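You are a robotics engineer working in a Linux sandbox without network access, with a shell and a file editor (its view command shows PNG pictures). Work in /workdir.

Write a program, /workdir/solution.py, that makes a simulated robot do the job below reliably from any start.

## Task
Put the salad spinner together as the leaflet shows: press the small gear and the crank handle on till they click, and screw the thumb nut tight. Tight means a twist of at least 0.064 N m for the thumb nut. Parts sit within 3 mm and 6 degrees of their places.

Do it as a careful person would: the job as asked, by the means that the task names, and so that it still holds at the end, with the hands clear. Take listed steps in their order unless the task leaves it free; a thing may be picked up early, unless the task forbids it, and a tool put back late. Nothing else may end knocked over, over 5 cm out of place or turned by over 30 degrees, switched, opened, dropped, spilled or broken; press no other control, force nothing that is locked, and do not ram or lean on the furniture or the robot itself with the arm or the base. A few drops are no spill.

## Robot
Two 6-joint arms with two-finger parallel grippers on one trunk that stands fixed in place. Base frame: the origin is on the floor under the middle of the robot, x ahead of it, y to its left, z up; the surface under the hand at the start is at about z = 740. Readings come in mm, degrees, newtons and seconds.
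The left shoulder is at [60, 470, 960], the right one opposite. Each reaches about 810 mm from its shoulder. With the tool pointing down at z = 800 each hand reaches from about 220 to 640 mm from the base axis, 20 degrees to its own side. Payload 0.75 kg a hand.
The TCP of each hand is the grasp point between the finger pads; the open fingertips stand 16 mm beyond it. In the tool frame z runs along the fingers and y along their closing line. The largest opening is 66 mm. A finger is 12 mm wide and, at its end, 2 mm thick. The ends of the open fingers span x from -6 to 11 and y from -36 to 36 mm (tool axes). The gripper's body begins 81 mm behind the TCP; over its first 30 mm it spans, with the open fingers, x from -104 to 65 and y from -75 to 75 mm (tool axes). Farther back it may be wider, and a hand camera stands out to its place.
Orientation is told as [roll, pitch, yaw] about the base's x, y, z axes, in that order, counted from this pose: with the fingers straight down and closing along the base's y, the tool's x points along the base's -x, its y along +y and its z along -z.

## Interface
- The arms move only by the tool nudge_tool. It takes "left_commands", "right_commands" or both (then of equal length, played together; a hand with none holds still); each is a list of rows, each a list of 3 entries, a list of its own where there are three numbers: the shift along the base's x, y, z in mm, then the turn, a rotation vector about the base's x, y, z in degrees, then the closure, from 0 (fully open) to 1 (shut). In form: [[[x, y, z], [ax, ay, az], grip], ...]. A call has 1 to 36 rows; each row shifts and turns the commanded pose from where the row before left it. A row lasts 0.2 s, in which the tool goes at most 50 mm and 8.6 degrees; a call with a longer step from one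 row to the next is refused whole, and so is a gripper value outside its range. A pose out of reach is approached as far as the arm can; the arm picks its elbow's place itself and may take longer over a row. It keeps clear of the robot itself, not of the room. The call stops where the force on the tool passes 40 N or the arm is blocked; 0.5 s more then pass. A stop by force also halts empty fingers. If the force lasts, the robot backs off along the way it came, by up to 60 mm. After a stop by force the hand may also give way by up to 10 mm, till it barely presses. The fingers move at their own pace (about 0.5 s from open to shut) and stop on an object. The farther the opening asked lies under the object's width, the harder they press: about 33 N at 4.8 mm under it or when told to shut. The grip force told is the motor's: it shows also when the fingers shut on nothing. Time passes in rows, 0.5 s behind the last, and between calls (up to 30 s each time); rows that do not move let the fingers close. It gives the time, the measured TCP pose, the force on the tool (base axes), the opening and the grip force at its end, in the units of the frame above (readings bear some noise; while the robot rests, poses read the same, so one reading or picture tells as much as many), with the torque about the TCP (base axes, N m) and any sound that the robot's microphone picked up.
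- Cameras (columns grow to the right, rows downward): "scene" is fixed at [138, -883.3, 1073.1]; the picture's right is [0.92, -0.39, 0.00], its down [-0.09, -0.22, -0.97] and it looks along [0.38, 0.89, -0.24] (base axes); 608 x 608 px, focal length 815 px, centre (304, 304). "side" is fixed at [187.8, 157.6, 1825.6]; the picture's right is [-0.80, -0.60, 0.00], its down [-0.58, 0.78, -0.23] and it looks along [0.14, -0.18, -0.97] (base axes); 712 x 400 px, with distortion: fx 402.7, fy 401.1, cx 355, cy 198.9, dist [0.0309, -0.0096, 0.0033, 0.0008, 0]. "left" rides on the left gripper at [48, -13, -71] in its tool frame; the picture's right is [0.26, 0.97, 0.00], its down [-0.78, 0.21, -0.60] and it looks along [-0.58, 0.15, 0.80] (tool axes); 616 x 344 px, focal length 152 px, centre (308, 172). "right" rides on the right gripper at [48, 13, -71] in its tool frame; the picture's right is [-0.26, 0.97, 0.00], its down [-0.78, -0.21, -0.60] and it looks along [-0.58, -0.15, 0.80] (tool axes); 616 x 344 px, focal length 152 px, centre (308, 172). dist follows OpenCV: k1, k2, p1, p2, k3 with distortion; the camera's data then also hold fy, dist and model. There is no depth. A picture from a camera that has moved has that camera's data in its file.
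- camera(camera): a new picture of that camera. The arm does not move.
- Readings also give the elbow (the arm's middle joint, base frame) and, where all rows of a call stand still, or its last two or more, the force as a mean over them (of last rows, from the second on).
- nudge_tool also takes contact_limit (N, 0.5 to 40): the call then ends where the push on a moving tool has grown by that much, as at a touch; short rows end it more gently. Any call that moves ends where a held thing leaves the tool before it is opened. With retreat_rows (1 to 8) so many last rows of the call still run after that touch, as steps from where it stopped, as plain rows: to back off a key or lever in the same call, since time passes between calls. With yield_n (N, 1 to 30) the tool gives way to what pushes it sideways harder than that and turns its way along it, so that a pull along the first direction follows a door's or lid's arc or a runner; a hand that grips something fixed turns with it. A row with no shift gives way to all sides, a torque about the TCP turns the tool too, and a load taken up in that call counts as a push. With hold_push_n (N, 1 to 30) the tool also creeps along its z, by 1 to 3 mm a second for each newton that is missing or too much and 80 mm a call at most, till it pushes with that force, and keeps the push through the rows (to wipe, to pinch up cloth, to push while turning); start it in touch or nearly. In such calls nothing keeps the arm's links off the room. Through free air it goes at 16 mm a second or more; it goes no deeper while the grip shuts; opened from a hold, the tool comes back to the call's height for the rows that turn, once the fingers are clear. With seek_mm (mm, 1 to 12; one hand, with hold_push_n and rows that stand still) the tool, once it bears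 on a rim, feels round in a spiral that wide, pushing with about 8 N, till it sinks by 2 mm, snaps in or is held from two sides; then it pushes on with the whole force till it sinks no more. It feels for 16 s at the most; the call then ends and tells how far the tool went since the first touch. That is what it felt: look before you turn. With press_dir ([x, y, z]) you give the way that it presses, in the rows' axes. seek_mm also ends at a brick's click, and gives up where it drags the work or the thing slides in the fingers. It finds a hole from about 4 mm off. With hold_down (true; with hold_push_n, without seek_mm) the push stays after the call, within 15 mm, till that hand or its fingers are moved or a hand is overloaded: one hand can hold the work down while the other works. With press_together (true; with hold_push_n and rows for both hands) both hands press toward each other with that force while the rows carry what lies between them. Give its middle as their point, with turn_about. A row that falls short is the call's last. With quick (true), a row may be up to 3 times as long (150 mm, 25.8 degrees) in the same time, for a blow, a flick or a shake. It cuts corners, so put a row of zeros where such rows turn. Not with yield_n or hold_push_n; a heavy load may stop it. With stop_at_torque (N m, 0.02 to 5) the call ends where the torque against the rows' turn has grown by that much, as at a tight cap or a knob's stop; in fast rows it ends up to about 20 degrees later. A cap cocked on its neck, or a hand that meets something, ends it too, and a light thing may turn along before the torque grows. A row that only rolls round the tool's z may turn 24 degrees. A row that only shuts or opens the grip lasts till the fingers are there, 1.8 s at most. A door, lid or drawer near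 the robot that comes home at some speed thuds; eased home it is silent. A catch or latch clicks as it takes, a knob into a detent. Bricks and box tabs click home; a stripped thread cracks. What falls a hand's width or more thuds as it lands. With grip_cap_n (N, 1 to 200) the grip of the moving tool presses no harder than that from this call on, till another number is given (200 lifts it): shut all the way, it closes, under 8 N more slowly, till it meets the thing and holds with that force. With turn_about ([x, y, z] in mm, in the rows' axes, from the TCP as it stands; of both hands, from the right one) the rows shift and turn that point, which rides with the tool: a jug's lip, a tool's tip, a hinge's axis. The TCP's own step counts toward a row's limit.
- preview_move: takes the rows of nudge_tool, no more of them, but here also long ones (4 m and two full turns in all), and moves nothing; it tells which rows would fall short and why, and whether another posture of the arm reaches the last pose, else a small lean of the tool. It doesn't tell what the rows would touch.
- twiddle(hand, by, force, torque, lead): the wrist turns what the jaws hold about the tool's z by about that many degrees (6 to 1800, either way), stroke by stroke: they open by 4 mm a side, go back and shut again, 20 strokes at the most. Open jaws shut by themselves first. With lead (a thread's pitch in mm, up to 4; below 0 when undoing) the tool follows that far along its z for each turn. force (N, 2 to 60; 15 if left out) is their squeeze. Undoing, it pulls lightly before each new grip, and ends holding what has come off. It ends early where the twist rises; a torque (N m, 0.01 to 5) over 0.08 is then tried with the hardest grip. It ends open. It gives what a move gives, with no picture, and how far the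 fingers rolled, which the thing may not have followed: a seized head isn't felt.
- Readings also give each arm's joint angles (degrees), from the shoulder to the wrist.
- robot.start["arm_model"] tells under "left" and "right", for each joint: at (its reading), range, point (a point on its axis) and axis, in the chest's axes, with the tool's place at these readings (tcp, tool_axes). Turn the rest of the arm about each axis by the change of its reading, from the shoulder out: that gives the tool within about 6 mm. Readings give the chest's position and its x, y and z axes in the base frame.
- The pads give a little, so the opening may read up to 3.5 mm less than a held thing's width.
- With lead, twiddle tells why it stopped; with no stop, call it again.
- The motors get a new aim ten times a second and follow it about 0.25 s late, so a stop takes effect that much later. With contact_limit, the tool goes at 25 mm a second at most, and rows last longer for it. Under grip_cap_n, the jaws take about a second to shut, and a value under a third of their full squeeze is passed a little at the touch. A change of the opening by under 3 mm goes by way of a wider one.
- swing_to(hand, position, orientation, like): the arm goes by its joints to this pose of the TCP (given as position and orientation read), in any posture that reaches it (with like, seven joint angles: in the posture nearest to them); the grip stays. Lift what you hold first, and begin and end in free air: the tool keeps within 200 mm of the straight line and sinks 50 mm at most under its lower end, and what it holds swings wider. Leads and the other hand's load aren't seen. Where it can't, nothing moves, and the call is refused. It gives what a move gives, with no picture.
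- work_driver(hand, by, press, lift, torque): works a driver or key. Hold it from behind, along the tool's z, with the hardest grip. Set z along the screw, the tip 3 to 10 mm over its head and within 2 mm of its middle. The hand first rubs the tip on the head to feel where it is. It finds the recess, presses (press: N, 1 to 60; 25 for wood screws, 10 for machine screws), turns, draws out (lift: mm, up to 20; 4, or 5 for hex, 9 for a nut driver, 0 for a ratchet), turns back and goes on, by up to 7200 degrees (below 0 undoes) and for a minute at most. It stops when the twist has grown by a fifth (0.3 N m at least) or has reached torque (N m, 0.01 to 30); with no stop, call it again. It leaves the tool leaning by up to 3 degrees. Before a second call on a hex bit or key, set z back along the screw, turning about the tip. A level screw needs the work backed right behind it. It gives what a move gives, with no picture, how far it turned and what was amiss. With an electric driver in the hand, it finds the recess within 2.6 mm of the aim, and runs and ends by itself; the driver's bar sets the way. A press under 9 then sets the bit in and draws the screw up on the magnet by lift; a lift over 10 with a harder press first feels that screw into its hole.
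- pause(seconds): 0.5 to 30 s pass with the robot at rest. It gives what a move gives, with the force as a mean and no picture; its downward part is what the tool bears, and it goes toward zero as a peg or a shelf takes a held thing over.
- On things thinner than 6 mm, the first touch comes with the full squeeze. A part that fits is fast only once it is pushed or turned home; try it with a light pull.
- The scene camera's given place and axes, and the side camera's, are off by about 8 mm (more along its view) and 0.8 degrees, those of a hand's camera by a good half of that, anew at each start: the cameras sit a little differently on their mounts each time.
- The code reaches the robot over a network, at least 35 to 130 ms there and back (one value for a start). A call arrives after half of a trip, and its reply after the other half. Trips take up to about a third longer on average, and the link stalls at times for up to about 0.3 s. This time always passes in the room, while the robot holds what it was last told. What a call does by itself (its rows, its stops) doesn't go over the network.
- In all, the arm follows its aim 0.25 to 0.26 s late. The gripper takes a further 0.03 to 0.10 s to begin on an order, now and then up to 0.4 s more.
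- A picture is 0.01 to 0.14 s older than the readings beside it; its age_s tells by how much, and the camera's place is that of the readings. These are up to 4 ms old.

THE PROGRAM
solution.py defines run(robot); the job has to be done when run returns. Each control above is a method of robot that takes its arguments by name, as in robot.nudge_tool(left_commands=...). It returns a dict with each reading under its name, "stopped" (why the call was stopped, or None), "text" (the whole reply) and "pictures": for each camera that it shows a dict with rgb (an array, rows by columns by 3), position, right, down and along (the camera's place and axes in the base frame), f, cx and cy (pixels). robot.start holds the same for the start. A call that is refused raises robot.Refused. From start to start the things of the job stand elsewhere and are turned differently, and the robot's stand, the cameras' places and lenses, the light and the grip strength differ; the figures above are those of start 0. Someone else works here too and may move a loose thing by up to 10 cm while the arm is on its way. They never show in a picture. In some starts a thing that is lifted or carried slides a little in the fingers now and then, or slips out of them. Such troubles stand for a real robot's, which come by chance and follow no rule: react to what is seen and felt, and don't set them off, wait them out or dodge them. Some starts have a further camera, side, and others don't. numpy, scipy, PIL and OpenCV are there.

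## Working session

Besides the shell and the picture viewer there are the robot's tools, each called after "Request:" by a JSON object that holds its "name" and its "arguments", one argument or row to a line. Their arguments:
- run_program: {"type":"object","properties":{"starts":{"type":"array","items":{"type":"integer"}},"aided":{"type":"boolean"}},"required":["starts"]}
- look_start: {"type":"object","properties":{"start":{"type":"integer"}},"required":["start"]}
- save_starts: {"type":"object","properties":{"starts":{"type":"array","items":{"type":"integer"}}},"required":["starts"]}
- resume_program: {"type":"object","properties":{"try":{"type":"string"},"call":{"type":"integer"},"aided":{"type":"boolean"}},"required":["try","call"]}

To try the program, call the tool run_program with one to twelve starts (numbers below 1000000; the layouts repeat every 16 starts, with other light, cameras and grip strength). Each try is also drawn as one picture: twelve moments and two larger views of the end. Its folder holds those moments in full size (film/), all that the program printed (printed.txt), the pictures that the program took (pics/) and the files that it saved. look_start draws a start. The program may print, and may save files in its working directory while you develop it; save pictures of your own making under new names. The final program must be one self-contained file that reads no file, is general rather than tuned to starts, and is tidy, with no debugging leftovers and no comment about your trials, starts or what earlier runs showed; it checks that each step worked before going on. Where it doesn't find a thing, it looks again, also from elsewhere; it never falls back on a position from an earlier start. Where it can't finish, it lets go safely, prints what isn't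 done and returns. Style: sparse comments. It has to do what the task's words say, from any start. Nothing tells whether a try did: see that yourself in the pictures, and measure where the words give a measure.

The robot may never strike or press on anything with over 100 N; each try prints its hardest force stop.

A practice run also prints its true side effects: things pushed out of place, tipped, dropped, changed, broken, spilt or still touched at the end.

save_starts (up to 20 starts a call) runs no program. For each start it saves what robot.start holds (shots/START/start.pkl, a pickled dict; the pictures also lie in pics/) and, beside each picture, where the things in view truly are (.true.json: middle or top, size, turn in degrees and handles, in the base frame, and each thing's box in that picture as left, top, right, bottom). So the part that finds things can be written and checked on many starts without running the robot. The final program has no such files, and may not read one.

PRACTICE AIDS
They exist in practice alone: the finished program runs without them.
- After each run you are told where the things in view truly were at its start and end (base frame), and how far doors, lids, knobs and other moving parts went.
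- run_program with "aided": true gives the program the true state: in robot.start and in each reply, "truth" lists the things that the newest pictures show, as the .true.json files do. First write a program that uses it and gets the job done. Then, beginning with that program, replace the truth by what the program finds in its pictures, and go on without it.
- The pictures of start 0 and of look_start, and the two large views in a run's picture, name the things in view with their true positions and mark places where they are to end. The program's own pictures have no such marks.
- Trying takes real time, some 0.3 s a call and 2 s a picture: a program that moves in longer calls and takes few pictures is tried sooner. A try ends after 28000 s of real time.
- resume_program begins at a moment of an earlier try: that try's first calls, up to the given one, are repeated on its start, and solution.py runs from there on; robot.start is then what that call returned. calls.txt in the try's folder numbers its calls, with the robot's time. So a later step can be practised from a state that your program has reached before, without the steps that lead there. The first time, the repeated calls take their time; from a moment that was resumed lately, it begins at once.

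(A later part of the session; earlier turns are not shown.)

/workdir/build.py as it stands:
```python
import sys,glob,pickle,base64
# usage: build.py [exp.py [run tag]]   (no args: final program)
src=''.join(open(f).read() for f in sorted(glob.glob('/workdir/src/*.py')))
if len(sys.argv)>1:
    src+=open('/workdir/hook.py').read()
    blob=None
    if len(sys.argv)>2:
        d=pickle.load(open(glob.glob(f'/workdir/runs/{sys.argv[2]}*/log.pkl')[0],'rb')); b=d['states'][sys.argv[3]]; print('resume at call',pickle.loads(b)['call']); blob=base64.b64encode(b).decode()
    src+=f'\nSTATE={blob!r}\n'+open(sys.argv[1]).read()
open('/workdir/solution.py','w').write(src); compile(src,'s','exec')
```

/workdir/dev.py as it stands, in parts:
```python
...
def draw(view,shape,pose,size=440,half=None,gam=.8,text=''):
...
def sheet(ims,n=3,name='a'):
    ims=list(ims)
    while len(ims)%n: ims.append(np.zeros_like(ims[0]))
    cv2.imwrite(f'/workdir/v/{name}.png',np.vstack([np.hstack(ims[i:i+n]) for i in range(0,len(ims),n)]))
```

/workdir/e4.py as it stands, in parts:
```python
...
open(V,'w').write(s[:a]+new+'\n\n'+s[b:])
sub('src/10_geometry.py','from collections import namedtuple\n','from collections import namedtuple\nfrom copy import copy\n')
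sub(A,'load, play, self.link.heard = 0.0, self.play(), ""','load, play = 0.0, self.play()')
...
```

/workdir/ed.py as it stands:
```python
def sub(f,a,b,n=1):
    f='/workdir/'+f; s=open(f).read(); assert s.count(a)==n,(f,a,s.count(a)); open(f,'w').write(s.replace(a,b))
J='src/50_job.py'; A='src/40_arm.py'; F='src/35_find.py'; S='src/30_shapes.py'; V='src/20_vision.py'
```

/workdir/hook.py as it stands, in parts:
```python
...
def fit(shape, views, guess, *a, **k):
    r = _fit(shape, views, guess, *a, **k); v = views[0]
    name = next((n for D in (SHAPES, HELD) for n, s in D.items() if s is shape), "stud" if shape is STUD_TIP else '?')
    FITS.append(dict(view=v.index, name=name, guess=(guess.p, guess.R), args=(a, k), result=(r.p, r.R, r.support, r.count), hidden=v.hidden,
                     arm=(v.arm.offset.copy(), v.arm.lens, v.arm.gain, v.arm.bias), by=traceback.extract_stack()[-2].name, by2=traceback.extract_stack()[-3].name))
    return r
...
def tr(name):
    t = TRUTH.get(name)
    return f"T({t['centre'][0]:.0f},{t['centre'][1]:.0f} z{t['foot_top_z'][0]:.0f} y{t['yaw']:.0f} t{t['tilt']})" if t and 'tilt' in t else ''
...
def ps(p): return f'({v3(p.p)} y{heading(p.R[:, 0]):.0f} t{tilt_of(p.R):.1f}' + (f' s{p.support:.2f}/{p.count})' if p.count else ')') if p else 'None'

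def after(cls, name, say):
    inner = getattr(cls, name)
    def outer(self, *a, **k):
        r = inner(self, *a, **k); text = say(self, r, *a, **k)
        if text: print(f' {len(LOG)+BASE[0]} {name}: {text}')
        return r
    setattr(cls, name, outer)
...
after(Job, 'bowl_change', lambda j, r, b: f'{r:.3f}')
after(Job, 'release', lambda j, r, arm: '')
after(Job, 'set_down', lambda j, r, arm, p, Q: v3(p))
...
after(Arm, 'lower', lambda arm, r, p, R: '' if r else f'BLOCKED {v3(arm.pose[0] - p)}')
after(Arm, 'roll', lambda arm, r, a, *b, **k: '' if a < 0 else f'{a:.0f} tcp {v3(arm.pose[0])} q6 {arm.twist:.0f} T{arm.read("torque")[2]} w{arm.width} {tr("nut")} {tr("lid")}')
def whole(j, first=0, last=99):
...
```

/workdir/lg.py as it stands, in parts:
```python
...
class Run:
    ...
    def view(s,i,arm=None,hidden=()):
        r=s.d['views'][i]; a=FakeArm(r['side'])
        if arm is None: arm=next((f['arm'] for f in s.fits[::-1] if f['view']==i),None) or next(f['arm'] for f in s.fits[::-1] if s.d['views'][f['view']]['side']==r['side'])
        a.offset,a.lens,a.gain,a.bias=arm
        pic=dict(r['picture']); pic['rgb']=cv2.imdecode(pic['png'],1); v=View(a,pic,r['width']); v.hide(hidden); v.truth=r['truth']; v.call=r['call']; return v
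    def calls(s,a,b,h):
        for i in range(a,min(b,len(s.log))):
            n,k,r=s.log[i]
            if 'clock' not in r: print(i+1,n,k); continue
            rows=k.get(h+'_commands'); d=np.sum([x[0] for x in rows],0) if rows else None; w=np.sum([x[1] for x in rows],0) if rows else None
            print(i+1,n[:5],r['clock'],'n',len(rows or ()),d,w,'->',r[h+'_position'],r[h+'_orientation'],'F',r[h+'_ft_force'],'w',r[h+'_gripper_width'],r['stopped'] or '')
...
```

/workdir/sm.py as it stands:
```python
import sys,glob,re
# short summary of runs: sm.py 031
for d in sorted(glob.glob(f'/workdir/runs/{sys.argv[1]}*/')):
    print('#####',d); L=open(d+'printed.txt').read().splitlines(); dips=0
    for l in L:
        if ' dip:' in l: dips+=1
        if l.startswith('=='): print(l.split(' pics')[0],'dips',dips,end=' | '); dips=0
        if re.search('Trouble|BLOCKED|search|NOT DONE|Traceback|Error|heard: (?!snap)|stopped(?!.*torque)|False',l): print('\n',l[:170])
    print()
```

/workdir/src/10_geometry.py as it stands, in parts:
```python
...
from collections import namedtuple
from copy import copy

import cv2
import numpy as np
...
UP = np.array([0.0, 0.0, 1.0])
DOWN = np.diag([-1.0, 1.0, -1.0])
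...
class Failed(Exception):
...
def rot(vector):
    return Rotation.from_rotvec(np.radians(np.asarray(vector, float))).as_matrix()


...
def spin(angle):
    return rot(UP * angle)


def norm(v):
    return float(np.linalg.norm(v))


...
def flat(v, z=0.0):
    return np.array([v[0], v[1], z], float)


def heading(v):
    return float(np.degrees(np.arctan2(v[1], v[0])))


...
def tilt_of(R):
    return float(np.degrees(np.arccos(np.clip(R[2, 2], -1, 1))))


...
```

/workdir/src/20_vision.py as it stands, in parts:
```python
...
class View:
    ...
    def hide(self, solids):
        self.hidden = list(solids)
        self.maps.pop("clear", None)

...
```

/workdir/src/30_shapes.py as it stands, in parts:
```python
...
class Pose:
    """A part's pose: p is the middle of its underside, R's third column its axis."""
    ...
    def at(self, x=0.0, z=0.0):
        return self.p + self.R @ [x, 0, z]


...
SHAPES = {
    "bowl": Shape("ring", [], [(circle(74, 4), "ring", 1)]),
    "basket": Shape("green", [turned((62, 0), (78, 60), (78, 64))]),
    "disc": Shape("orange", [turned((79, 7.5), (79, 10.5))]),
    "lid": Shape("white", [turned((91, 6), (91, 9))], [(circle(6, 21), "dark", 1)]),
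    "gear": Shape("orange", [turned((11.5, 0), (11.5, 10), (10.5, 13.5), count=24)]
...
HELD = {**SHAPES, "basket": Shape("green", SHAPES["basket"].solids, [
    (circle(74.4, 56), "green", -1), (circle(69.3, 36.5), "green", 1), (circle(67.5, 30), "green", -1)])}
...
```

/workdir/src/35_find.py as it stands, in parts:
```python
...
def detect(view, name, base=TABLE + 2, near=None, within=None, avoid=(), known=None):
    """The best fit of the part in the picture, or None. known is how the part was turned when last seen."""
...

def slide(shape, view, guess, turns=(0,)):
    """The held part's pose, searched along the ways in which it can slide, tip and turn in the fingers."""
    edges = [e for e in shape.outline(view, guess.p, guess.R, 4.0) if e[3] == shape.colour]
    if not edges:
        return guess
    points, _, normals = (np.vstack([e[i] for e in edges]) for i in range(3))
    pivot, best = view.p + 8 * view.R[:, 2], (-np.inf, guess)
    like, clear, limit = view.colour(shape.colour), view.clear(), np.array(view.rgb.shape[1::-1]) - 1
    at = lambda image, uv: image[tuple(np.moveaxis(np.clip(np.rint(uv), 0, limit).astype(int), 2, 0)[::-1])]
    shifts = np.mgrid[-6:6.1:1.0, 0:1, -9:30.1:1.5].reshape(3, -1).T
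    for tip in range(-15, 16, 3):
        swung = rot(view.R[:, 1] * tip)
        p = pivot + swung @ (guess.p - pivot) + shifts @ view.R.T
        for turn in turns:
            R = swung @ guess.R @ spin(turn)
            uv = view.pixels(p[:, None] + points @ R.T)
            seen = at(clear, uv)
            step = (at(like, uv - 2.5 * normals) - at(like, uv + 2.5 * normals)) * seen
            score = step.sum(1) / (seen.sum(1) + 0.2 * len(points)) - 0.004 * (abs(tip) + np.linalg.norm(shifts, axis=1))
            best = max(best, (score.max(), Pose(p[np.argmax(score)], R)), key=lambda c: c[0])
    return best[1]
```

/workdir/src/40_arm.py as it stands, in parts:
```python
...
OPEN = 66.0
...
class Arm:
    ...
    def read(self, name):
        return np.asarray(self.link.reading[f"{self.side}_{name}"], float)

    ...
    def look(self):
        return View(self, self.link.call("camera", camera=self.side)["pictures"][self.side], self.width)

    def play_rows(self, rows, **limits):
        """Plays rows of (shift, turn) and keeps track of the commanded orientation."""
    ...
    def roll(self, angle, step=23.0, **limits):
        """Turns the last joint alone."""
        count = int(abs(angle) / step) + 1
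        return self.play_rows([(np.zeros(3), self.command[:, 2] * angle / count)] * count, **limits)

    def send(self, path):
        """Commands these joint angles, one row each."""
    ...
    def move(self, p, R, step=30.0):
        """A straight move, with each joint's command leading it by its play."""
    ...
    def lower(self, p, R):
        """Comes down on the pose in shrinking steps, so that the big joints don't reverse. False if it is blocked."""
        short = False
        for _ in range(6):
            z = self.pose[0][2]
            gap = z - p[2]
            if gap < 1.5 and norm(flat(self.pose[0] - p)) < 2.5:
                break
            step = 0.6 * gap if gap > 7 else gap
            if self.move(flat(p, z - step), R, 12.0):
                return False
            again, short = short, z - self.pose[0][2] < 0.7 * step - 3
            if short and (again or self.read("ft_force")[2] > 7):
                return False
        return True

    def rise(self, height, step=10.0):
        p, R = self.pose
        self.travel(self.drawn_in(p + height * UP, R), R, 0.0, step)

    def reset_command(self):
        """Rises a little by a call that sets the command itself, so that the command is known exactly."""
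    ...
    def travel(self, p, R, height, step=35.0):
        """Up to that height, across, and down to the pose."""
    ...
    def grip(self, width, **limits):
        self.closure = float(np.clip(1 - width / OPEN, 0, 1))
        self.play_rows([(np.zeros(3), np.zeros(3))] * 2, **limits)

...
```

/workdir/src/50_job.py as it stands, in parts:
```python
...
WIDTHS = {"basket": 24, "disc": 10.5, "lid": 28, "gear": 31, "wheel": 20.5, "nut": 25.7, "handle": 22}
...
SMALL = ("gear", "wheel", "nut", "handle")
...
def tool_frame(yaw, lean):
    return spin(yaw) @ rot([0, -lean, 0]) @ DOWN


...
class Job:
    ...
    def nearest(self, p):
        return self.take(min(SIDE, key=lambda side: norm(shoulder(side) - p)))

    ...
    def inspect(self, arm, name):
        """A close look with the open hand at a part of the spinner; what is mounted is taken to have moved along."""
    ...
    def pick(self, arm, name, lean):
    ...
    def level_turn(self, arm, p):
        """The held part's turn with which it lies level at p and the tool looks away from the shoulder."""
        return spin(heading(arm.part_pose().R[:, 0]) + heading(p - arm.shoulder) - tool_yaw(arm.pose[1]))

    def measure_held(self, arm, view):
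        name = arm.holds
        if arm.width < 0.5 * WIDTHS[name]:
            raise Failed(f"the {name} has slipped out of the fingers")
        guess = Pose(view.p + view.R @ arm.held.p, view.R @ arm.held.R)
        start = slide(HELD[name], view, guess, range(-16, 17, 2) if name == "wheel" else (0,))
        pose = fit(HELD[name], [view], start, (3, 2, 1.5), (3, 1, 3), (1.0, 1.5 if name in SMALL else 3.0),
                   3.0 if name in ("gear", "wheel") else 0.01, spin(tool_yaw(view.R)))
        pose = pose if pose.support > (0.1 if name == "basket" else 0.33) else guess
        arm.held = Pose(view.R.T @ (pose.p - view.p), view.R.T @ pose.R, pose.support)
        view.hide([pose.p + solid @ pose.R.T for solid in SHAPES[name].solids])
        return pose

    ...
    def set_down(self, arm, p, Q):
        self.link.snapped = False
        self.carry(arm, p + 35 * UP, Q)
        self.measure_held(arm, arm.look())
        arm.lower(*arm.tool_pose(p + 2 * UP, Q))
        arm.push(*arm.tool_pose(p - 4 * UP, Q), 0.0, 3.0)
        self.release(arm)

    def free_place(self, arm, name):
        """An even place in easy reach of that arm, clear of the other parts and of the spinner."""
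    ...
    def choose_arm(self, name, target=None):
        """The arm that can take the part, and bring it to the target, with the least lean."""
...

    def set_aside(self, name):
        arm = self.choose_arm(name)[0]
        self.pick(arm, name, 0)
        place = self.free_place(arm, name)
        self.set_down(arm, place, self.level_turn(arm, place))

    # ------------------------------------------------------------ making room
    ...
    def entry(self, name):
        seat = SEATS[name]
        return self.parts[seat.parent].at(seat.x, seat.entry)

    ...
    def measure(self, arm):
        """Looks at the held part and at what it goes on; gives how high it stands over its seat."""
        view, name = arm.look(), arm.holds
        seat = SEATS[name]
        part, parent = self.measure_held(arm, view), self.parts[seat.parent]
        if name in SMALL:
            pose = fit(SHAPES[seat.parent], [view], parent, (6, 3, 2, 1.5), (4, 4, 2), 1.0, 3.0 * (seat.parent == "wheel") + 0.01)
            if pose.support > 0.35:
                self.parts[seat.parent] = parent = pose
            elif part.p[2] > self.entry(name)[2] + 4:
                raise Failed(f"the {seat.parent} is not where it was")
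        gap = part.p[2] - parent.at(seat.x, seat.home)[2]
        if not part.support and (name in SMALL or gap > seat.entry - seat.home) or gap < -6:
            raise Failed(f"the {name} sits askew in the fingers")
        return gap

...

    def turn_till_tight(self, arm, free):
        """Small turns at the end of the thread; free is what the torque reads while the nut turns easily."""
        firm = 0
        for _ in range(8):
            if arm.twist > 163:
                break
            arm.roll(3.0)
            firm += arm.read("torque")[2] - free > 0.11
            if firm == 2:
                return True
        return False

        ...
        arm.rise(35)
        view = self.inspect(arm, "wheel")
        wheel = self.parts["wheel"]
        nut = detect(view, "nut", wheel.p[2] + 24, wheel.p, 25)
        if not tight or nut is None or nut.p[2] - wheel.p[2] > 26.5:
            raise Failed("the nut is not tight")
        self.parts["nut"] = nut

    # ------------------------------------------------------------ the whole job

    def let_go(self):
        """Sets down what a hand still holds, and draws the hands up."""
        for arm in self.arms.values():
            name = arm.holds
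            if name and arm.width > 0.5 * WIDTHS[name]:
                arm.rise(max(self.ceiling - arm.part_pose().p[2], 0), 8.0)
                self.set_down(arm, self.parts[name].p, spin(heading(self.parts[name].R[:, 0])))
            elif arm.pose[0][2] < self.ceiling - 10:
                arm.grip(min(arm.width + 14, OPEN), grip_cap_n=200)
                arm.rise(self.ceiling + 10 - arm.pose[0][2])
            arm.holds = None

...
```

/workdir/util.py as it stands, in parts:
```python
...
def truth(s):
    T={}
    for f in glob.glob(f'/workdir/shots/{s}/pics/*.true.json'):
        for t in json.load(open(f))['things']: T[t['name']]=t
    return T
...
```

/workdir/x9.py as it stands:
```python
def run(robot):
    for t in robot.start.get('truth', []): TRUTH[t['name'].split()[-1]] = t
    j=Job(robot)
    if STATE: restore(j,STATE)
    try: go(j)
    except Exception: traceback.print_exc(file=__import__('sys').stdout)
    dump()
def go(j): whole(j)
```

```bash
cd /workdir && python3 sm.py 031; sed -n '/== 6/,/371 inspect/p' runs/031_start17/printed.txt | cut -c1-190; cat > t33.py <<'E'
from lg import *
r=Run('031_start17'); r.calls(398,416,'right')
sel=[f for f in r.fits if 395<r.d['views'][f['view']]['call']<436 and f['name']=='handle']
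for f in sel: print(f['view'],f['by'],f['guess'][0],f['result'][0],f['result'][2:],r.d['views'][f['view']]['truth']['handle']['centre'],r.d['views'][f['view']]['width'])
r2=Run('031_start19'); s2=[f for f in r2.fits if 350<r2.d['views'][f['view']]['call']<358]
for f in s2: print(f['view'],f['name'],f['by'],f['guess'][0],f['result'][0],f['result'][2:])
ims=[]
for R,S in ((r,sel),(r2,[f for f in s2 if f['name']=='wheel'])):
    for f in S:
        v=R.view(f['view'],f['arm'],f['hidden']); p,Q,su,c=f['result']; ims.append(draw(v,SHAPES[f['name']],Pose(p,Q),340,half=50 if f['name']=='handle' else 90,text=f"v{f['view']} {f['by']} {su:.2f}"))
sheet(ims,4)
E
python3 t33.py
```

```text
##### /workdir/runs/031_start17/
== 0 at call 21 clock 37.5 dips 0 | 
  66 lower: BLOCKED 0.1,-1.7,5.0
== 1 at call 70 clock 116.1 dips 0 | == 2 at call 107 clock 153.3 dips 1 | == 3 at call 145 clock 188.2 dips 1 | == 4 at call 189 clock 231.7 dips 1 | == 5 at call 230 clock 276.6 dips 2 | == 6 at call 269 clock 329.0 dips 1 | == 7 at call 305 clock 366.1 dips 1 | 
 Trouble: the nut is not tight.
== 8 at call 388 clock 507.9 dips 0 | 
 Trouble: the handle sits askew in the fingers.

    [412] stopped in row 1 (right hand): the force on the tool passed its limit at 40 N (the readings are from after the stop); the commanded pose is now the measured one

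  412 lower: BLOCKED 2.1,-3.7,-0.0

  448 seated: False (275.2,-59.9,865.9 y-0 t0.1 s0.73/38) rel 0.9,0.0,4.4 T(272,-55 z863 y41 t0)
== 9 at call 448 clock 579.1 dips 1 | 
##### /workdir/runs/031_start19/
== 0 at call 21 clock 35.8 dips 0 | == 1 at call 71 clock 108.8 dips 0 | == 2 at call 107 clock 143.2 dips 1 | == 3 at call 142 clock 174.8 dips 1 | == 4 at call 184 clock 215.5 dips 1 | == 5 at call 214 clock 245.5 dips 1 | == 6 at call 248 clock 287.9 dips 1 | == 7 at call 284 clock 322.6 dips 1 | == 8 at call 338 clock 431.5 dips 0 | 
 Trouble: the wheel is not where it was.
== 9 at call 396 clock 495.3 dips 1 | 
##### /workdir/runs/031_start22/
== 0 at call 22 clock 36.3 dips 0 | == 1 at call 71 clock 106.8 dips 0 | == 2 at call 114 clock 147.3 dips 1 | == 3 at call 150 clock 179.9 dips 1 | == 4 at call 194 clock 224.2 dips 1 | == 5 at call 226 clock 259.0 dips 1 | == 6 at call 261 clock 308.9 dips 1 | == 7 at call 296 clock 343.0 dips 1 | == 8 at call 348 clock 447.8 dips 0 | == 9 at call 377 clock 476.7 dips 1 | 
##### /workdir/runs/031_start28/
== 0 at call 21 clock 36.2 dips 0 | == 1 at call 66 clock 97.6 dips 0 | == 2 at call 106 clock 138.2 dips 1 | == 3 at call 140 clock 169.1 dips 1 | == 4 at call 187 clock 219.5 dips 1 | == 5 at call 216 clock 249.1 dips 1 | == 6 at call 255 clock 292.0 dips 1 | == 7 at call 288 clock 325.5 dips 1 | == 8 at call 353 clock 440.7 dips 0 | == 9 at call 382 clock 470.2 dips 1 | 
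== 6 at call 269 clock 329.0 pics 54 cpu 41 wall 595
 271 inspect: wheel (341.1,-50.2,841.2 y-123 t0.4 s0.73/186) T(332,-53 z841 y-122 t0)
 280 pick: nut (482.7,-463.7,739.0 y-0 t0.1 s0.88/51) r lean0 q6 3 str426 w25.8 held 4.5,0.0,19.7 T(484,-457 z766 y169 t0)
 284 measure: gap 27.7 off 3.6,-1.4 held 3.8,-0.0,20.3 s0.84 w25.8 (344.7,-52.1,898.9 y55 t0.1) T(340,-46 z899 y-135 t0) F-1 on (341.1,-50.2,841.2 y-123 t0.8 s0.80/181)
 289 measure: gap 10.3 off -1.7,-1.0 held 4.4,-0.1,19.7 s0.88 w25.8 (339.5,-52.0,882.0 y55 t3.1) T(335,-46 z881 y-135 t0) F3 on (341.3,-50.3,841.2 y-123 t1.1 s0.88/192)
 295 dip: (340.5,-52.1,870.7 y55 t3.6) T(336,-46 z871 y-135 t0) F3
 297 push: 0.0 (341.3,-51.4,871.0 y55 t0.4) T(336,-46 z871 y-136 t0) F-2
 298 measure: gap -1.6 off 0.9,0.5 held 4.2,-0.3,20.5 s0.82 w25.8 (341.6,-51.3,870.2 y55 t0.5) T(336,-46 z871 y-136 t0) F-2 on (340.7,-51.0,841.6 y-123 t1.2 s0.84/206)
 301 push: 4 (341.7,-50.8,871.3 y55 t0.1) T(337,-45 z872 y-137 t0) F-2
 305 seated: True (340.6,-50.7,871.2 y0 t0.0 s0.93/50) rel -0.0,0.9,-0.4 T(337,-45 z871 y-137 t0)
== 7 at call 305 clock 366.1 pics 60 cpu 43 wall 667
 308 inspect: wheel (340.9,-50.4,840.9 y-123 t0.3 s0.67/167) T(332,-53 z841 y-122 t0)
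 315 roll: 297 tcp 339.0,-49.5,885.0 q6 150 T0.02 w26.0 T(334,-43 z871 y-73 t0) T(369,-6 z820 y-133 t0)
 320 roll: 300 tcp 339.6,-47.7,886.0 q6 150 T-0.01 w25.9 T(335,-44 z869 y-12 t1) T(369,-6 z819 y-132 t1)
 325 roll: 300 tcp 340.1,-51.5,883.0 q6 149 T0.04 w26.3 T(335,-46 z869 y49 t1) T(369,-8 z819 y-131 t1)
 330 roll: 300 tcp 340.2,-51.2,883.1 q6 150 T0.0 w26.4 T(335,-46 z867 y111 t0) T(368,-8 z819 y-131 t0)
 335 roll: 300 tcp 340.0,-50.9,884.7 q6 150 T-0.03 w26.1 T(335,-47 z866 y171 t1) T(368,-8 z819 y-130 t1)
 340 roll: 299 tcp 340.8,-51.0,885.8 q6 149 T-0.02 w26.4 T(336,-47 z866 y-128 t1) T(369,-8 z820 y-131 t1)
 345 roll: 300 tcp 339.7,-49.6,885.7 q6 150 T-0.02 w26.7 T(335,-46 z864 y-67 t1) T(369,-8 z819 y-131 t1)
   [350] stopped in row 6 (right hand): the torque grew by the amount asked; the commanded pose is now the measured one
 350 roll: 300 tcp 340.0,-49.7,886.1 q6 -69 T-0.05 w24.3 T(330,-39 z863 y-146 t0) T(368,-5 z820 y-137 t0)
 351 roll: 3 tcp 339.1,-49.6,886.1 q6 -67 T0.01 w24.5 T(330,-39 z863 y-148 t0) T(368,-6 z820 y-139 t0)
 352 roll: 3 tcp 338.6,-49.3,886.1 q6 -64 T0.08 w24.5 T(330,-38 z863 y-151 t0) T(369,-7 z820 y-142 t0)
 353 roll: 3 tcp 337.0,-48.4,886.1 q6 -61 T0.03 w24.5 T(328,-37 z863 y-153 t0) T(369,-7 z820 y-144 t0)
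 354 roll: 3 tcp 336.8,-48.3,886.9 q6 -58 T0.04 w23.6 T(328,-37 z864 y-154 t0) T(369,-7 z819 y-144 t0)
 355 roll: 3 tcp 336.3,-47.2,886.9 q6 -55 T0.04 w23.6 T(328,-35 z864 y-155 t0) T(370,-7 z819 y-146 t0)
 356 roll: 3 tcp 335.9,-46.8,886.9 q6 -52 T0.08 w23.1 T(327,-34 z864 y-156 t0) T(370,-6 z819 y-146 t0)
 357 roll: 3 tcp 334.9,-46.4,886.6 q6 -48 T0.01 w23.1 T(327,-33 z864 y-157 t0) T(370,-6 z819 y-148 t0)
 358 roll: 3 tcp 333.9,-45.5,886.6 q6 -46 T0.11 w22.8 T(326,-32 z863 y-159 t0) T(370,-7 z819 y-150 t0)
 368 inspect: wheel (317.3,-43.0,840.3 y-141 t0.1 s0.74/187) T(305,-45 z841 y-140 t0)
Trouble: the nut is not tight.
 371 inspect: wheel (317.3,-42.9,840.2 y-141 t0.1 s0.76/187) T(305,-45 z841 y-140 t0)
399 nudge 521.1 n 4 [ 2.74  0.36 33.14] [ 0.28 -0.97  0.14] -> [394.1, -414.7, 794.8] [0.7, -0.2, 4.3] F [0.1, 0.2, -4.5] w 22.2 
400 nudge 523.0 n 6 [ -3.05   0.86 144.59] [0.46 0.06 0.53] -> [395.9, -413.9, 938.5] [1.0, -0.5, 4.8] F [0.8, 0.3, -3.7] w 22.1 
401 nudge 527.1 n 16 [-127.02  362.18  -14.97] [-0.04  1.53 54.05] -> [270.5, -53.7, 930.3] [1.6, 0.0, 59.0] F [-2.8, -7.0, -0.9] w 22.1 
402 camera {'camera': 'right'}
403 nudge 528.4 n 2 [ 0.76  0.33 23.  ] [ 1.54 -0.83 -0.04] -> [271.3, -54.1, 940.7] [1.4, 0.0, 59.0] F [0.0, 0.8, -4.2] w 22.1 
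404 nudge 532.2 n 16 [ 124.77 -362.68  -14.32] [ -0.65   0.81 -54.39] -> [394.6, -415.3, 938.7] [1.1, -0.5, 4.4] F [-5.7, -0.9, -2.4] w 21.9 
405 nudge 534.1 n 6 [  -5.45    1.52 -136.19] [-0.14  0.38  0.08] -> [392.5, -412.6, 808.1] [1.0, -0.6, 4.4] F [1.5, 0.3, 1.4] w 21.9 
406 camera {'camera': 'right'}
407 nudge 535.5 n 2 [  6.62  -3.88 -18.59] [-1.06  5.77 -0.17] -> [393.8, -414.7, 786.6] [0.5, 5.3, 4.5] F [-5.6, -1.4, 1.3] w 21.9 
408 nudge 536.3 n 1 [ 1.87 -0.17 -8.32] [-0.05  0.02 -0.39] -> [395.9, -414.9, 782.2] [0.4, 5.7, 4.5] F [-10.2, -1.8, 15.8] w 21.9 
409 nudge 537.2 n 1 [-7.14 -0.66 -7.66] [-0.03  0.72 -0.23] -> [397.7, -416.7, 781.1] [0.4, 5.1, 4.3] F [-4.7, -2.2, 23.8] w 22.2 
410 nudge 538.0 n 1 [-3.18  1.56 -4.79] [-0.02  0.56  0.01] -> [398.2, -417.8, 779.8] [0.5, 4.9, 3.9] F [-4.0, -4.2, 31.1] w 22.4 
411 nudge 538.8 n 1 [-3.69  2.56 -6.71] [-0.16  0.75  0.43] -> [397.9, -418.8, 777.6] [0.5, 4.9, 3.5] F [-5.5, -6.4, 36.4] w 22.6 
412 nudge 539.8 n 1 [-3.44  3.27 -4.52] [-0.2   0.77  1.12] -> [396.8, -418.8, 773.0] [0.5, 5.3, 3.6] F [3.9, 0.9, -3.7] w 21.5 stopped in row 1 (right hand): the force on the tool passed its limit at 40 N (the readings are from after the stop); the commanded pose is now the measured one
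413 nudge 540.6 n 1 [-4.07  4.24 -7.22] [-0.2   0.88  0.86] -> [395.7, -414.3, 772.5] [0.3, 5.4, 4.2] F [-0.8, 0.8, 2.4] w 21.5 
414 nudge 541.4 n 1 [2.97 0.26 6.72] [ 0.   -0.79 -0.24] -> [394.6, -414.2, 772.7] [0.3, 5.7, 4.2] F [0.5, -0.2, -3.7] w 21.5 
415 nudge 542.6 n 2 [0. 0. 0.] [0. 0. 0.] -> [394.7, -414.2, 772.9] [0.3, 5.7, 4.2] F [-0.6, -0.3, -3.3] w 35.3 
416 nudge 544.0 n 4 [ 2.82  0.95 35.74] [ 0.22 -0.59  0.19] -> [395.7, -414.4, 805.1] [0.3, 5.6, 4.2] F [0.7, -0.4, -4.8] w 35.3 
67 measure_held [277.02 -55.32 883.01] [277.43 -55.27 883.18] (0.11627906976744186, 5) [269.0, -55.0, 912.0] 22.1
68 measure_held [ 390.56 -417.16  777.57] [ 390.78 -417.06  777.2 ] (0.5609756097560976, 23) [389.0, -411.0, 791.0] 21.9
70 <genexpr> [ 389.81 -417.59  742.37] [ 389.33 -418.08  740.51] (0.9642857142857143, 54) [391.0, -413.0, 755.0] 65.9
71 measure_held [272.96 -59.71 896.35] [272.95 -59.72 897.68] (0.5609756097560976, 23) [268.0, -55.0, 913.0] 22.0
72 measure_held [272.57 -59.1  884.91] [271.82 -59.91 888.19] (0.7317073170731707, 30) [268.0, -55.0, 900.0] 22.0
61 handle measure_held [345.56 -37.35 901.37] [344.53 -38.49 904.74] (0.9473684210526315, 36)
61 wheel measure [380.9   -5.29 840.59] [380.71  -5.43 841.  ] (0.7012987012987013, 54)
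62 handle measure_held [344.78 -39.87 882.69] [344.11 -40.84 884.39] (0.7894736842105263, 30)
62 wheel measure [380.71  -5.43 841.  ] [380.35  -6.11 841.06] (0.3333333333333333, 20)
```

View /workdir/v/a.png

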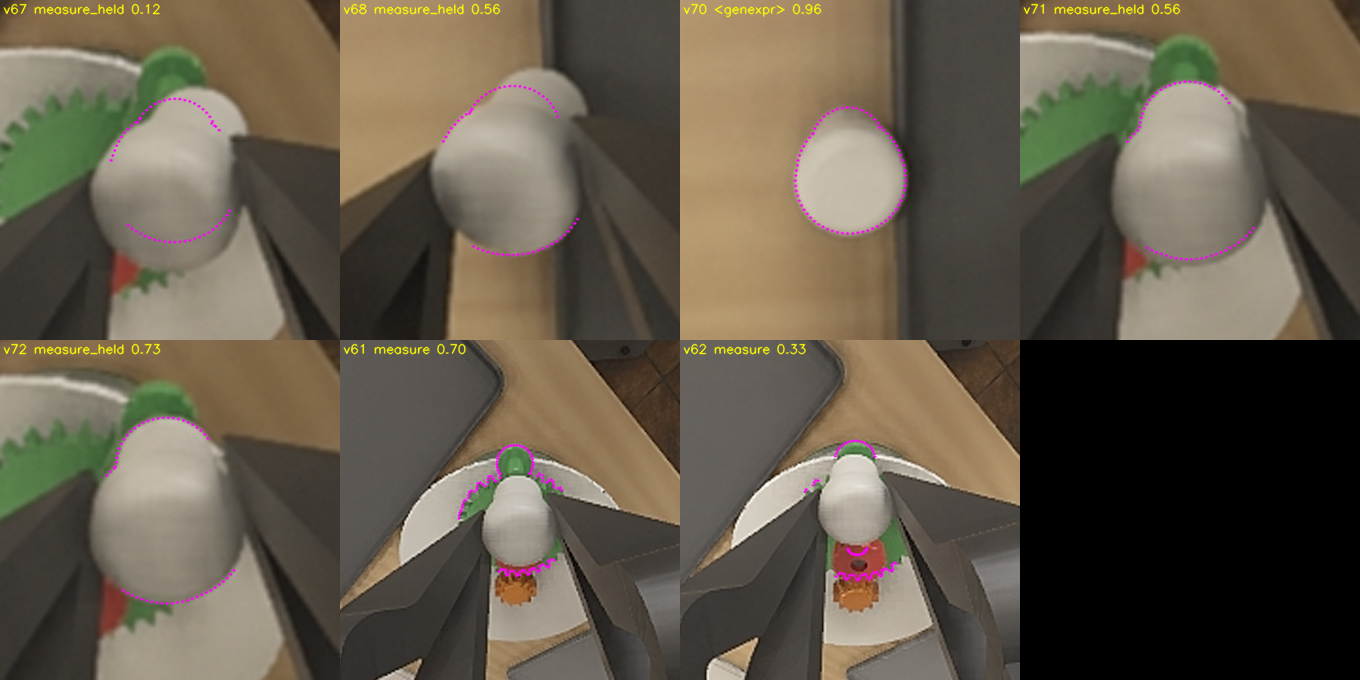

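```bash
cd /workdir && cat > e5.py <<'E'
from ed import *
sub(A,'''            if short and (again or self.read("ft_force")[2] > 7):''','''            if short and again or self.read("ft_force")[2] > (7 if short else 12):''')
sub(F,'''def slide(shape, view, guess, turns=(0,)):''','''def slide(shape, view, guess, turns, leans):''')
sub(F,'''    for tip in range(-15, 16, 3):
        swung = rot(view.R[:, 1] * tip)
''','''    for tip, lean in product(range(-15, 16, 3), leans):
        swung = rot(view.R @ [lean, tip, 0])
''')
sub(F,'0.004 * (abs(tip) + np.linalg.norm(shifts, axis=1))','0.004 * (abs(tip) + abs(lean) + np.linalg.norm(shifts, axis=1))')
sub('src/10_geometry.py','from copy import copy\n','from copy import copy\nfrom itertools import product\n')
sub(J,'''        start = slide(HELD[name], view, guess, range(-16, 17, 2) if name == "wheel" else (0,))
        pose = fit(HELD[name], [view], start, (3, 2, 1.5), (3, 1, 3), (1.0, 1.5 if name in SMALL else 3.0),
''','''        start = slide(HELD[name], view, guess, range(-16, 17, 2) if name == "wheel" else (0,),
                      range(-16, 17, 4) if name == "handle" else (0,))
        pose = fit(HELD[name], [view], start, (3, 2, 1.5), (3, 1, 3), (1.0, 1.5 if name in SMALL else 3.0),
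''')
sub(J,'''        if name in SMALL:
            pose = fit(SHAPES[seat.parent]''','''        if name == "handle":
            view.hide(view.hidden + [parent.at(0, 22) + solid for solid in SHAPES["nut"].solids])
        if name in SMALL:
            pose = fit(SHAPES[seat.parent]''')
sub(J,'''            elif part.p[2] > self.entry(name)[2] + 4:''','''            elif part.p[2] > self.entry(name)[2] + (18 if pose.support > 0.15 else 4):''')
sub(J,'''                self.set_down(arm, self.parts[name].p, spin(heading(self.parts[name].R[:, 0])))
''','''                if name in SMALL:
                    self.put_aside(arm)
                else:
                    self.set_down(arm, self.parts[name].p, spin(heading(self.parts[name].R[:, 0])))
''')
sub(J,'''    def set_aside(self, name):
        arm = self.choose_arm(name)[0]
        self.pick(arm, name, 0)
        place = self.free_place(arm, name)
        self.set_down(arm, place, self.level_turn(arm, place))
''','''    def put_aside(self, arm):
        place = self.free_place(arm, arm.holds)
        self.set_down(arm, place, self.level_turn(arm, place))

    def set_aside(self, name):
        arm = self.choose_arm(name)[0]
        self.pick(arm, name, 0)
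        self.put_aside(arm)
''')
s=open(J).read(); a=s.index('    def turn_till_tight'); b=s.index('    # ------------------------------------------------------------ the whole job')
s=s[:a]+'''    def find_nut(self, view):
        wheel = self.parts["wheel"]
        nut = detect(view, "nut", min(self.parts["nut"].p[2], wheel.p[2] + 27), wheel.p, 40)
        if nut is None:
            raise Failed("the nut is not on the stud")
        self.parts["nut"] = nut
        return flat(nut.p, wheel.p[2] + 42.5)

    def turn_till_tight(self, arm, free):
        """Small turns at the thread's end, bearing down so that the spinner stays put. free is the idle torque."""
        arm.grip(0, grip_cap_n=20)
        p, R = arm.pose
        arm.move(p - 4 * UP, R)
        twists = [0.0, 0.0]
        while len(twists) < 14 and arm.twist < 170 and sum(twists[-2:]) < 0.32 and twists[-1] < 0.22:
            arm.roll(2.5)
            twists.append(arm.read("torque")[2] - free)
        arm.send([arm.joints])
        return max(twists) > 0.22 or sorted(twists)[-3] > 0.11 or sum(twists[-2:]) > 0.32

    def screw_nut(self):
        arm = self.nearest(self.parts["nut"].p)
        arm.reset_command()
        p = self.find_nut(self.inspect(arm, "wheel"))
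        R = tool_frame(heading(p - arm.shoulder) + 150, 0)
        arm.closure = 1 - 38 / OPEN
        arm.travel(p + 35 * UP, R, 0.0)
        if not arm.lower(p + 2 * UP, R):
            raise Failed("the fingers don't get round the nut")
        free, tight = [0.0], False
        for _ in range(14):
            arm.grip(0, grip_cap_n=15)
            if abs(arm.width - WIDTHS["nut"]) > 2.5:
                break
            stopped = arm.roll(150 - arm.twist, 20.0, stop_at_torque=0.08)
            free += [] if stopped else [arm.read("torque")[2]]
            arm.grip(37)
            if stopped:
                arm.roll(min(100 - arm.twist, 0))
                p = self.find_nut(arm.look())
                arm.move(p, arm.pose[1])
                tight = self.turn_till_tight(arm, np.median(free))
                if tight:
                    break
                arm.grip(37)
            miss = p - arm.pose[0]
            arm.play_rows([(0.6 * miss * (np.abs(miss) > [1.5, 1.5, 2.0]), np.zeros(3))])
            arm.roll(-150 - arm.twist)
        arm.grip(38, grip_cap_n=200)
        arm.rise(35)
        self.find_nut(self.inspect(arm, "wheel"))
        if not tight or self.parts["nut"].p[2] - self.parts["wheel"].p[2] > 26.5:
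            raise Failed("the nut is not tight")

'''+s[b:]
open(J,'w').write(s)
sub('hook.py','''T{arm.read("torque")[2]} w''','''T{arm.read("torque")[2]} F{arm.read("ft_force")[2]:.0f} w''')
sub('hook.py',"'' if a < 0 else","'' if a <= 0 else")
sub('hook.py',"after(Job, 'release'","after(Job, 'find_nut', lambda j, r, v: f'{ps(j.parts[\"nut\"])} {tr(\"nut\")}')\nafter(Job, 'release'")
E
python3 e5.py && cat > t34.py <<'E'
from lg import *
ims=[]
for tag in ('027','029','030_start27','031_start17','031_start19','031_start22','031_start28'):
    r=Run(tag); prev=None
    for f in r.fits:
        if f['name']!='handle': continue
        if f['by']!='measure_held': prev=None; continue
        v=r.view(f['view'],f['arm']); T=v.truth['handle']
        if prev is None: prev=Pose([3,0,28],DOWN)
        g=Pose(v.p+v.R@prev.p,v.R@prev.R); t=time.time()
        s=slide(HELD['handle'],v,g,(0,),range(-16,17,4))
        o=fit(HELD['handle'],[v],s,(3,2,1.5),(3,1,3),(1.0,1.5),0.01,spin(heading(v.R[:,1])-90))
        prev=Pose(v.R.T@(o.p-v.p),v.R.T@o.R)
        print(tag,f['view'],'old',v.R.T@(f['result'][0]-v.p),round(f['result'][2],2),'new',prev.p,round(o.support,2),'tilt',round(tilt_of(o.R),1),'true',T['tilt'],'dz',round(o.p[2]-T['foot_top_z'][0],1),round(time.time()-t,1))
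        ims.append(draw(v,HELD['handle'],o,200,half=45,text=f'{tag[:3]} {f["view"]} {o.support:.2f}'))
sheet(ims,7)
E
python3 t34.py
```

```text
027 16 old [ 0.93  0.26 25.19] 0.92 new [ 0.94  0.23 25.22] 0.95 tilt 0.6 true 0 dz 3.0 0.2
027 66 old [ 3.29  0.17 25.87] 0.72 new [ 3.24  0.19 25.91] 0.71 tilt 0.4 true 0 dz 2.2 0.3
027 67 old [ 3.38  0.23 25.71] 0.78 new [ 3.42  0.27 25.6 ] 0.83 tilt 0.5 true 1 dz 2.1 0.3
029 66 old [ 0.89 -0.34 22.54] 0.56 new [-1.09 -0.85 26.81] 0.58 tilt 6.9 true 1 dz -4.1 0.3
029 67 old [ 2.98  0.17 15.68] 0.68 new [ 1.32 -0.29 20.31] 0.56 tilt 6.6 true 1 dz 1.3 0.3
029 68 old [ 2.23  0.36 17.17] 0.82 new [ 2.34  0.31 16.74] 0.79 tilt 1.8 true 7 dz 6.8 0.3
030_start27 61 old [ 6.18  0.32 26.39] 0.85 new [ 6.2   0.39 26.02] 0.84 tilt 1.0 true 0 dz 2.8 0.3
030_start27 62 old [ 6.26  0.41 26.03] 0.95 new [ 6.38  0.42 25.6 ] 0.97 tilt 0.5 true 0 dz 3.0 0.3
031_start17 67 old [-2.05 -0.33 45.77] 0.12 new [ 3.4   5.71 32.82] 0.6 tilt 15.9 true 14 dz 3.1 0.3
031_start17 68 old [ 1.96  0.07 29.81] 0.56 new [ 4.6   5.78 28.56] 0.96 tilt 15.8 true 14 dz 6.4 0.4
031_start17 71 old [ 0.35  0.   28.77] 0.56 new [ 0.38 -0.   28.79] 0.55 tilt 1.2 true 1 dz -0.3 0.3
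031_start17 72 old [ 1.44  0.29 25.5 ] 0.73 new [-0.3  -0.1  30.53] 0.51 tilt 2.4 true 0 dz -1.9 0.3
031_start19 61 old [ 4.42  0.26 25.2 ] 0.95 new [ 4.25  0.21 26.28] 0.97 tilt 0.9 true 1 dz 1.7 0.3
031_start19 62 old [ 4.65  0.29 25.05] 0.79 new [ 3.72  1.02 27.11] 0.76 tilt 5.0 true 2 dz 1.3 0.2
031_start19 63 old [ 4.66  0.31 25.14] 1.0 new [ 4.51  0.56 25.88] 0.95 tilt 4.1 true 1 dz 3.0 0.3
031_start19 66 old [ 2.67  0.51 25.6 ] 0.94 new [ 2.5   0.46 26.7 ] 0.92 tilt 0.7 true 1 dz 3.1 0.3
031_start19 67 old [ 2.46  0.47 26.29] 0.89 new [ 2.48  0.37 26.87] 0.92 tilt 2.5 true 2 dz 2.6 0.3
031_start22 62 old [ 2.7   0.39 26.17] 0.91 new [ 2.6   0.35 26.42] 0.91 tilt 0.4 true 0 dz 2.2 0.2
031_start22 63 old [ 2.88  0.4  25.78] 0.79 new [ 3.4  -0.46 24.79] 0.69 tilt 4.2 true 0 dz 4.5 0.3
031_start28 61 old [ 2.72  0.35 26.69] 0.81 new [ 2.72  0.85 26.04] 0.77 tilt 4.4 true 0 dz -0.3 0.2
031_start28 62 old [ 2.9   0.51 26.27] 1.0 new [ 3.24  1.03 24.94] 0.94 tilt 4.4 true 0 dz 0.7 0.2
```

View /workdir/v/a.png

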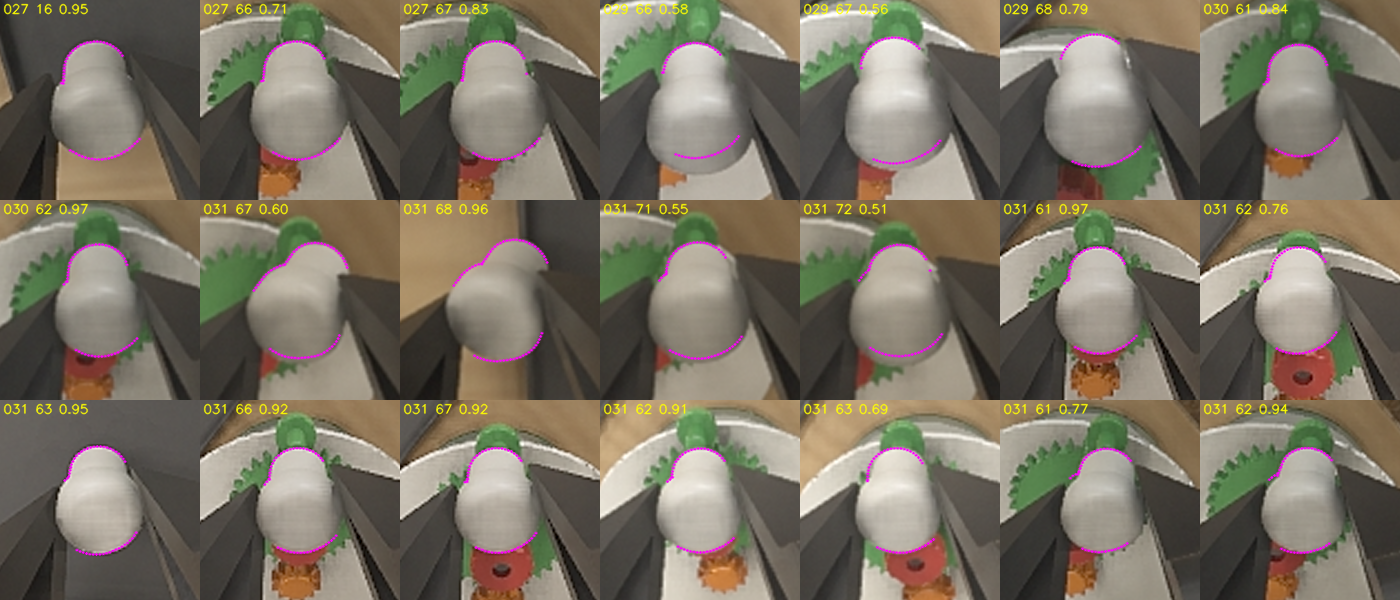

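```bash
cd /workdir && python3 - <<'E'
from ed import *
sub(J,'range(-16, 17, 4) if name == "handle"','(-15, -9, 0, 9, 15) if name == "handle"')
sub(F,'abs(tip) + abs(lean) +','abs(tip) + 2 * abs(lean) +')
sub('t34.py','range(-16,17,4)','(-15,-9,0,9,15)')
E
python3 t34.py | cut -c1-140; python3 build.py x9.py
```

```text
027 16 old [ 0.93  0.26 25.19] 0.92 new [ 0.94  0.23 25.22] 0.95 tilt 0.6 true 0 dz 3.0 0.2
027 66 old [ 3.29  0.17 25.87] 0.72 new [ 3.24  0.19 25.91] 0.71 tilt 0.4 true 0 dz 2.2 0.2
027 67 old [ 3.38  0.23 25.71] 0.78 new [ 3.42  0.27 25.6 ] 0.83 tilt 0.5 true 1 dz 2.1 0.2
029 66 old [ 0.89 -0.34 22.54] 0.56 new [-1.09 -0.85 26.81] 0.58 tilt 6.9 true 1 dz -4.1 0.2
029 67 old [ 2.98  0.17 15.68] 0.68 new [ 1.32 -0.29 20.31] 0.56 tilt 6.6 true 1 dz 1.3 0.2
029 68 old [ 2.23  0.36 17.17] 0.82 new [ 2.34  0.31 16.74] 0.79 tilt 1.8 true 7 dz 6.8 0.2
030_start27 61 old [ 6.18  0.32 26.39] 0.85 new [ 6.2   0.39 26.02] 0.84 tilt 1.0 true 0 dz 2.8 0.2
030_start27 62 old [ 6.26  0.41 26.03] 0.95 new [ 6.38  0.42 25.6 ] 0.97 tilt 0.5 true 0 dz 3.0 0.2
031_start17 67 old [-2.05 -0.33 45.77] 0.12 new [ 3.72  5.63 31.7 ] 0.64 tilt 15.1 true 14 dz 4.2 0.2
031_start17 68 old [ 1.96  0.07 29.81] 0.56 new [ 4.61  5.72 28.5 ] 0.98 tilt 15.1 true 14 dz 6.5 0.2
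031_start17 71 old [ 0.35  0.   28.77] 0.56 new [ 0.38 -0.   28.79] 0.55 tilt 1.2 true 1 dz -0.3 0.2
031_start17 72 old [ 1.44  0.29 25.5 ] 0.73 new [-0.3  -0.1  30.53] 0.51 tilt 2.4 true 0 dz -1.9 0.2
031_start19 61 old [ 4.42  0.26 25.2 ] 0.95 new [ 4.25  0.21 26.28] 0.97 tilt 0.9 true 1 dz 1.7 0.2
031_start19 62 old [ 4.65  0.29 25.05] 0.79 new [ 4.5   0.34 25.09] 0.81 tilt 0.6 true 2 dz 3.3 0.2
031_start19 63 old [ 4.66  0.31 25.14] 1.0 new [ 4.61  0.37 24.98] 1.0 tilt 0.4 true 1 dz 3.9 0.2
031_start19 66 old [ 2.67  0.51 25.6 ] 0.94 new [ 2.5   0.46 26.7 ] 0.92 tilt 0.7 true 1 dz 3.1 0.2
031_start19 67 old [ 2.46  0.47 26.29] 0.89 new [ 2.48  0.37 26.87] 0.92 tilt 2.5 true 2 dz 2.6 0.3
031_start22 62 old [ 2.7   0.39 26.17] 0.91 new [ 2.6   0.35 26.42] 0.91 tilt 0.4 true 0 dz 2.2 0.2
031_start22 63 old [ 2.88  0.4  25.78] 0.79 new [ 3.05  0.42 25.34] 0.79 tilt 0.4 true 0 dz 4.0 0.1
031_start28 61 old [ 2.72  0.35 26.69] 0.81 new [ 3.6   0.65 23.45] 0.73 tilt 5.3 true 0 dz 2.3 0.1
031_start28 62 old [ 2.9   0.51 26.27] 1.0 new [ 3.57  0.91 24.18] 0.94 tilt 2.4 true 0 dz 1.4 0.2
```

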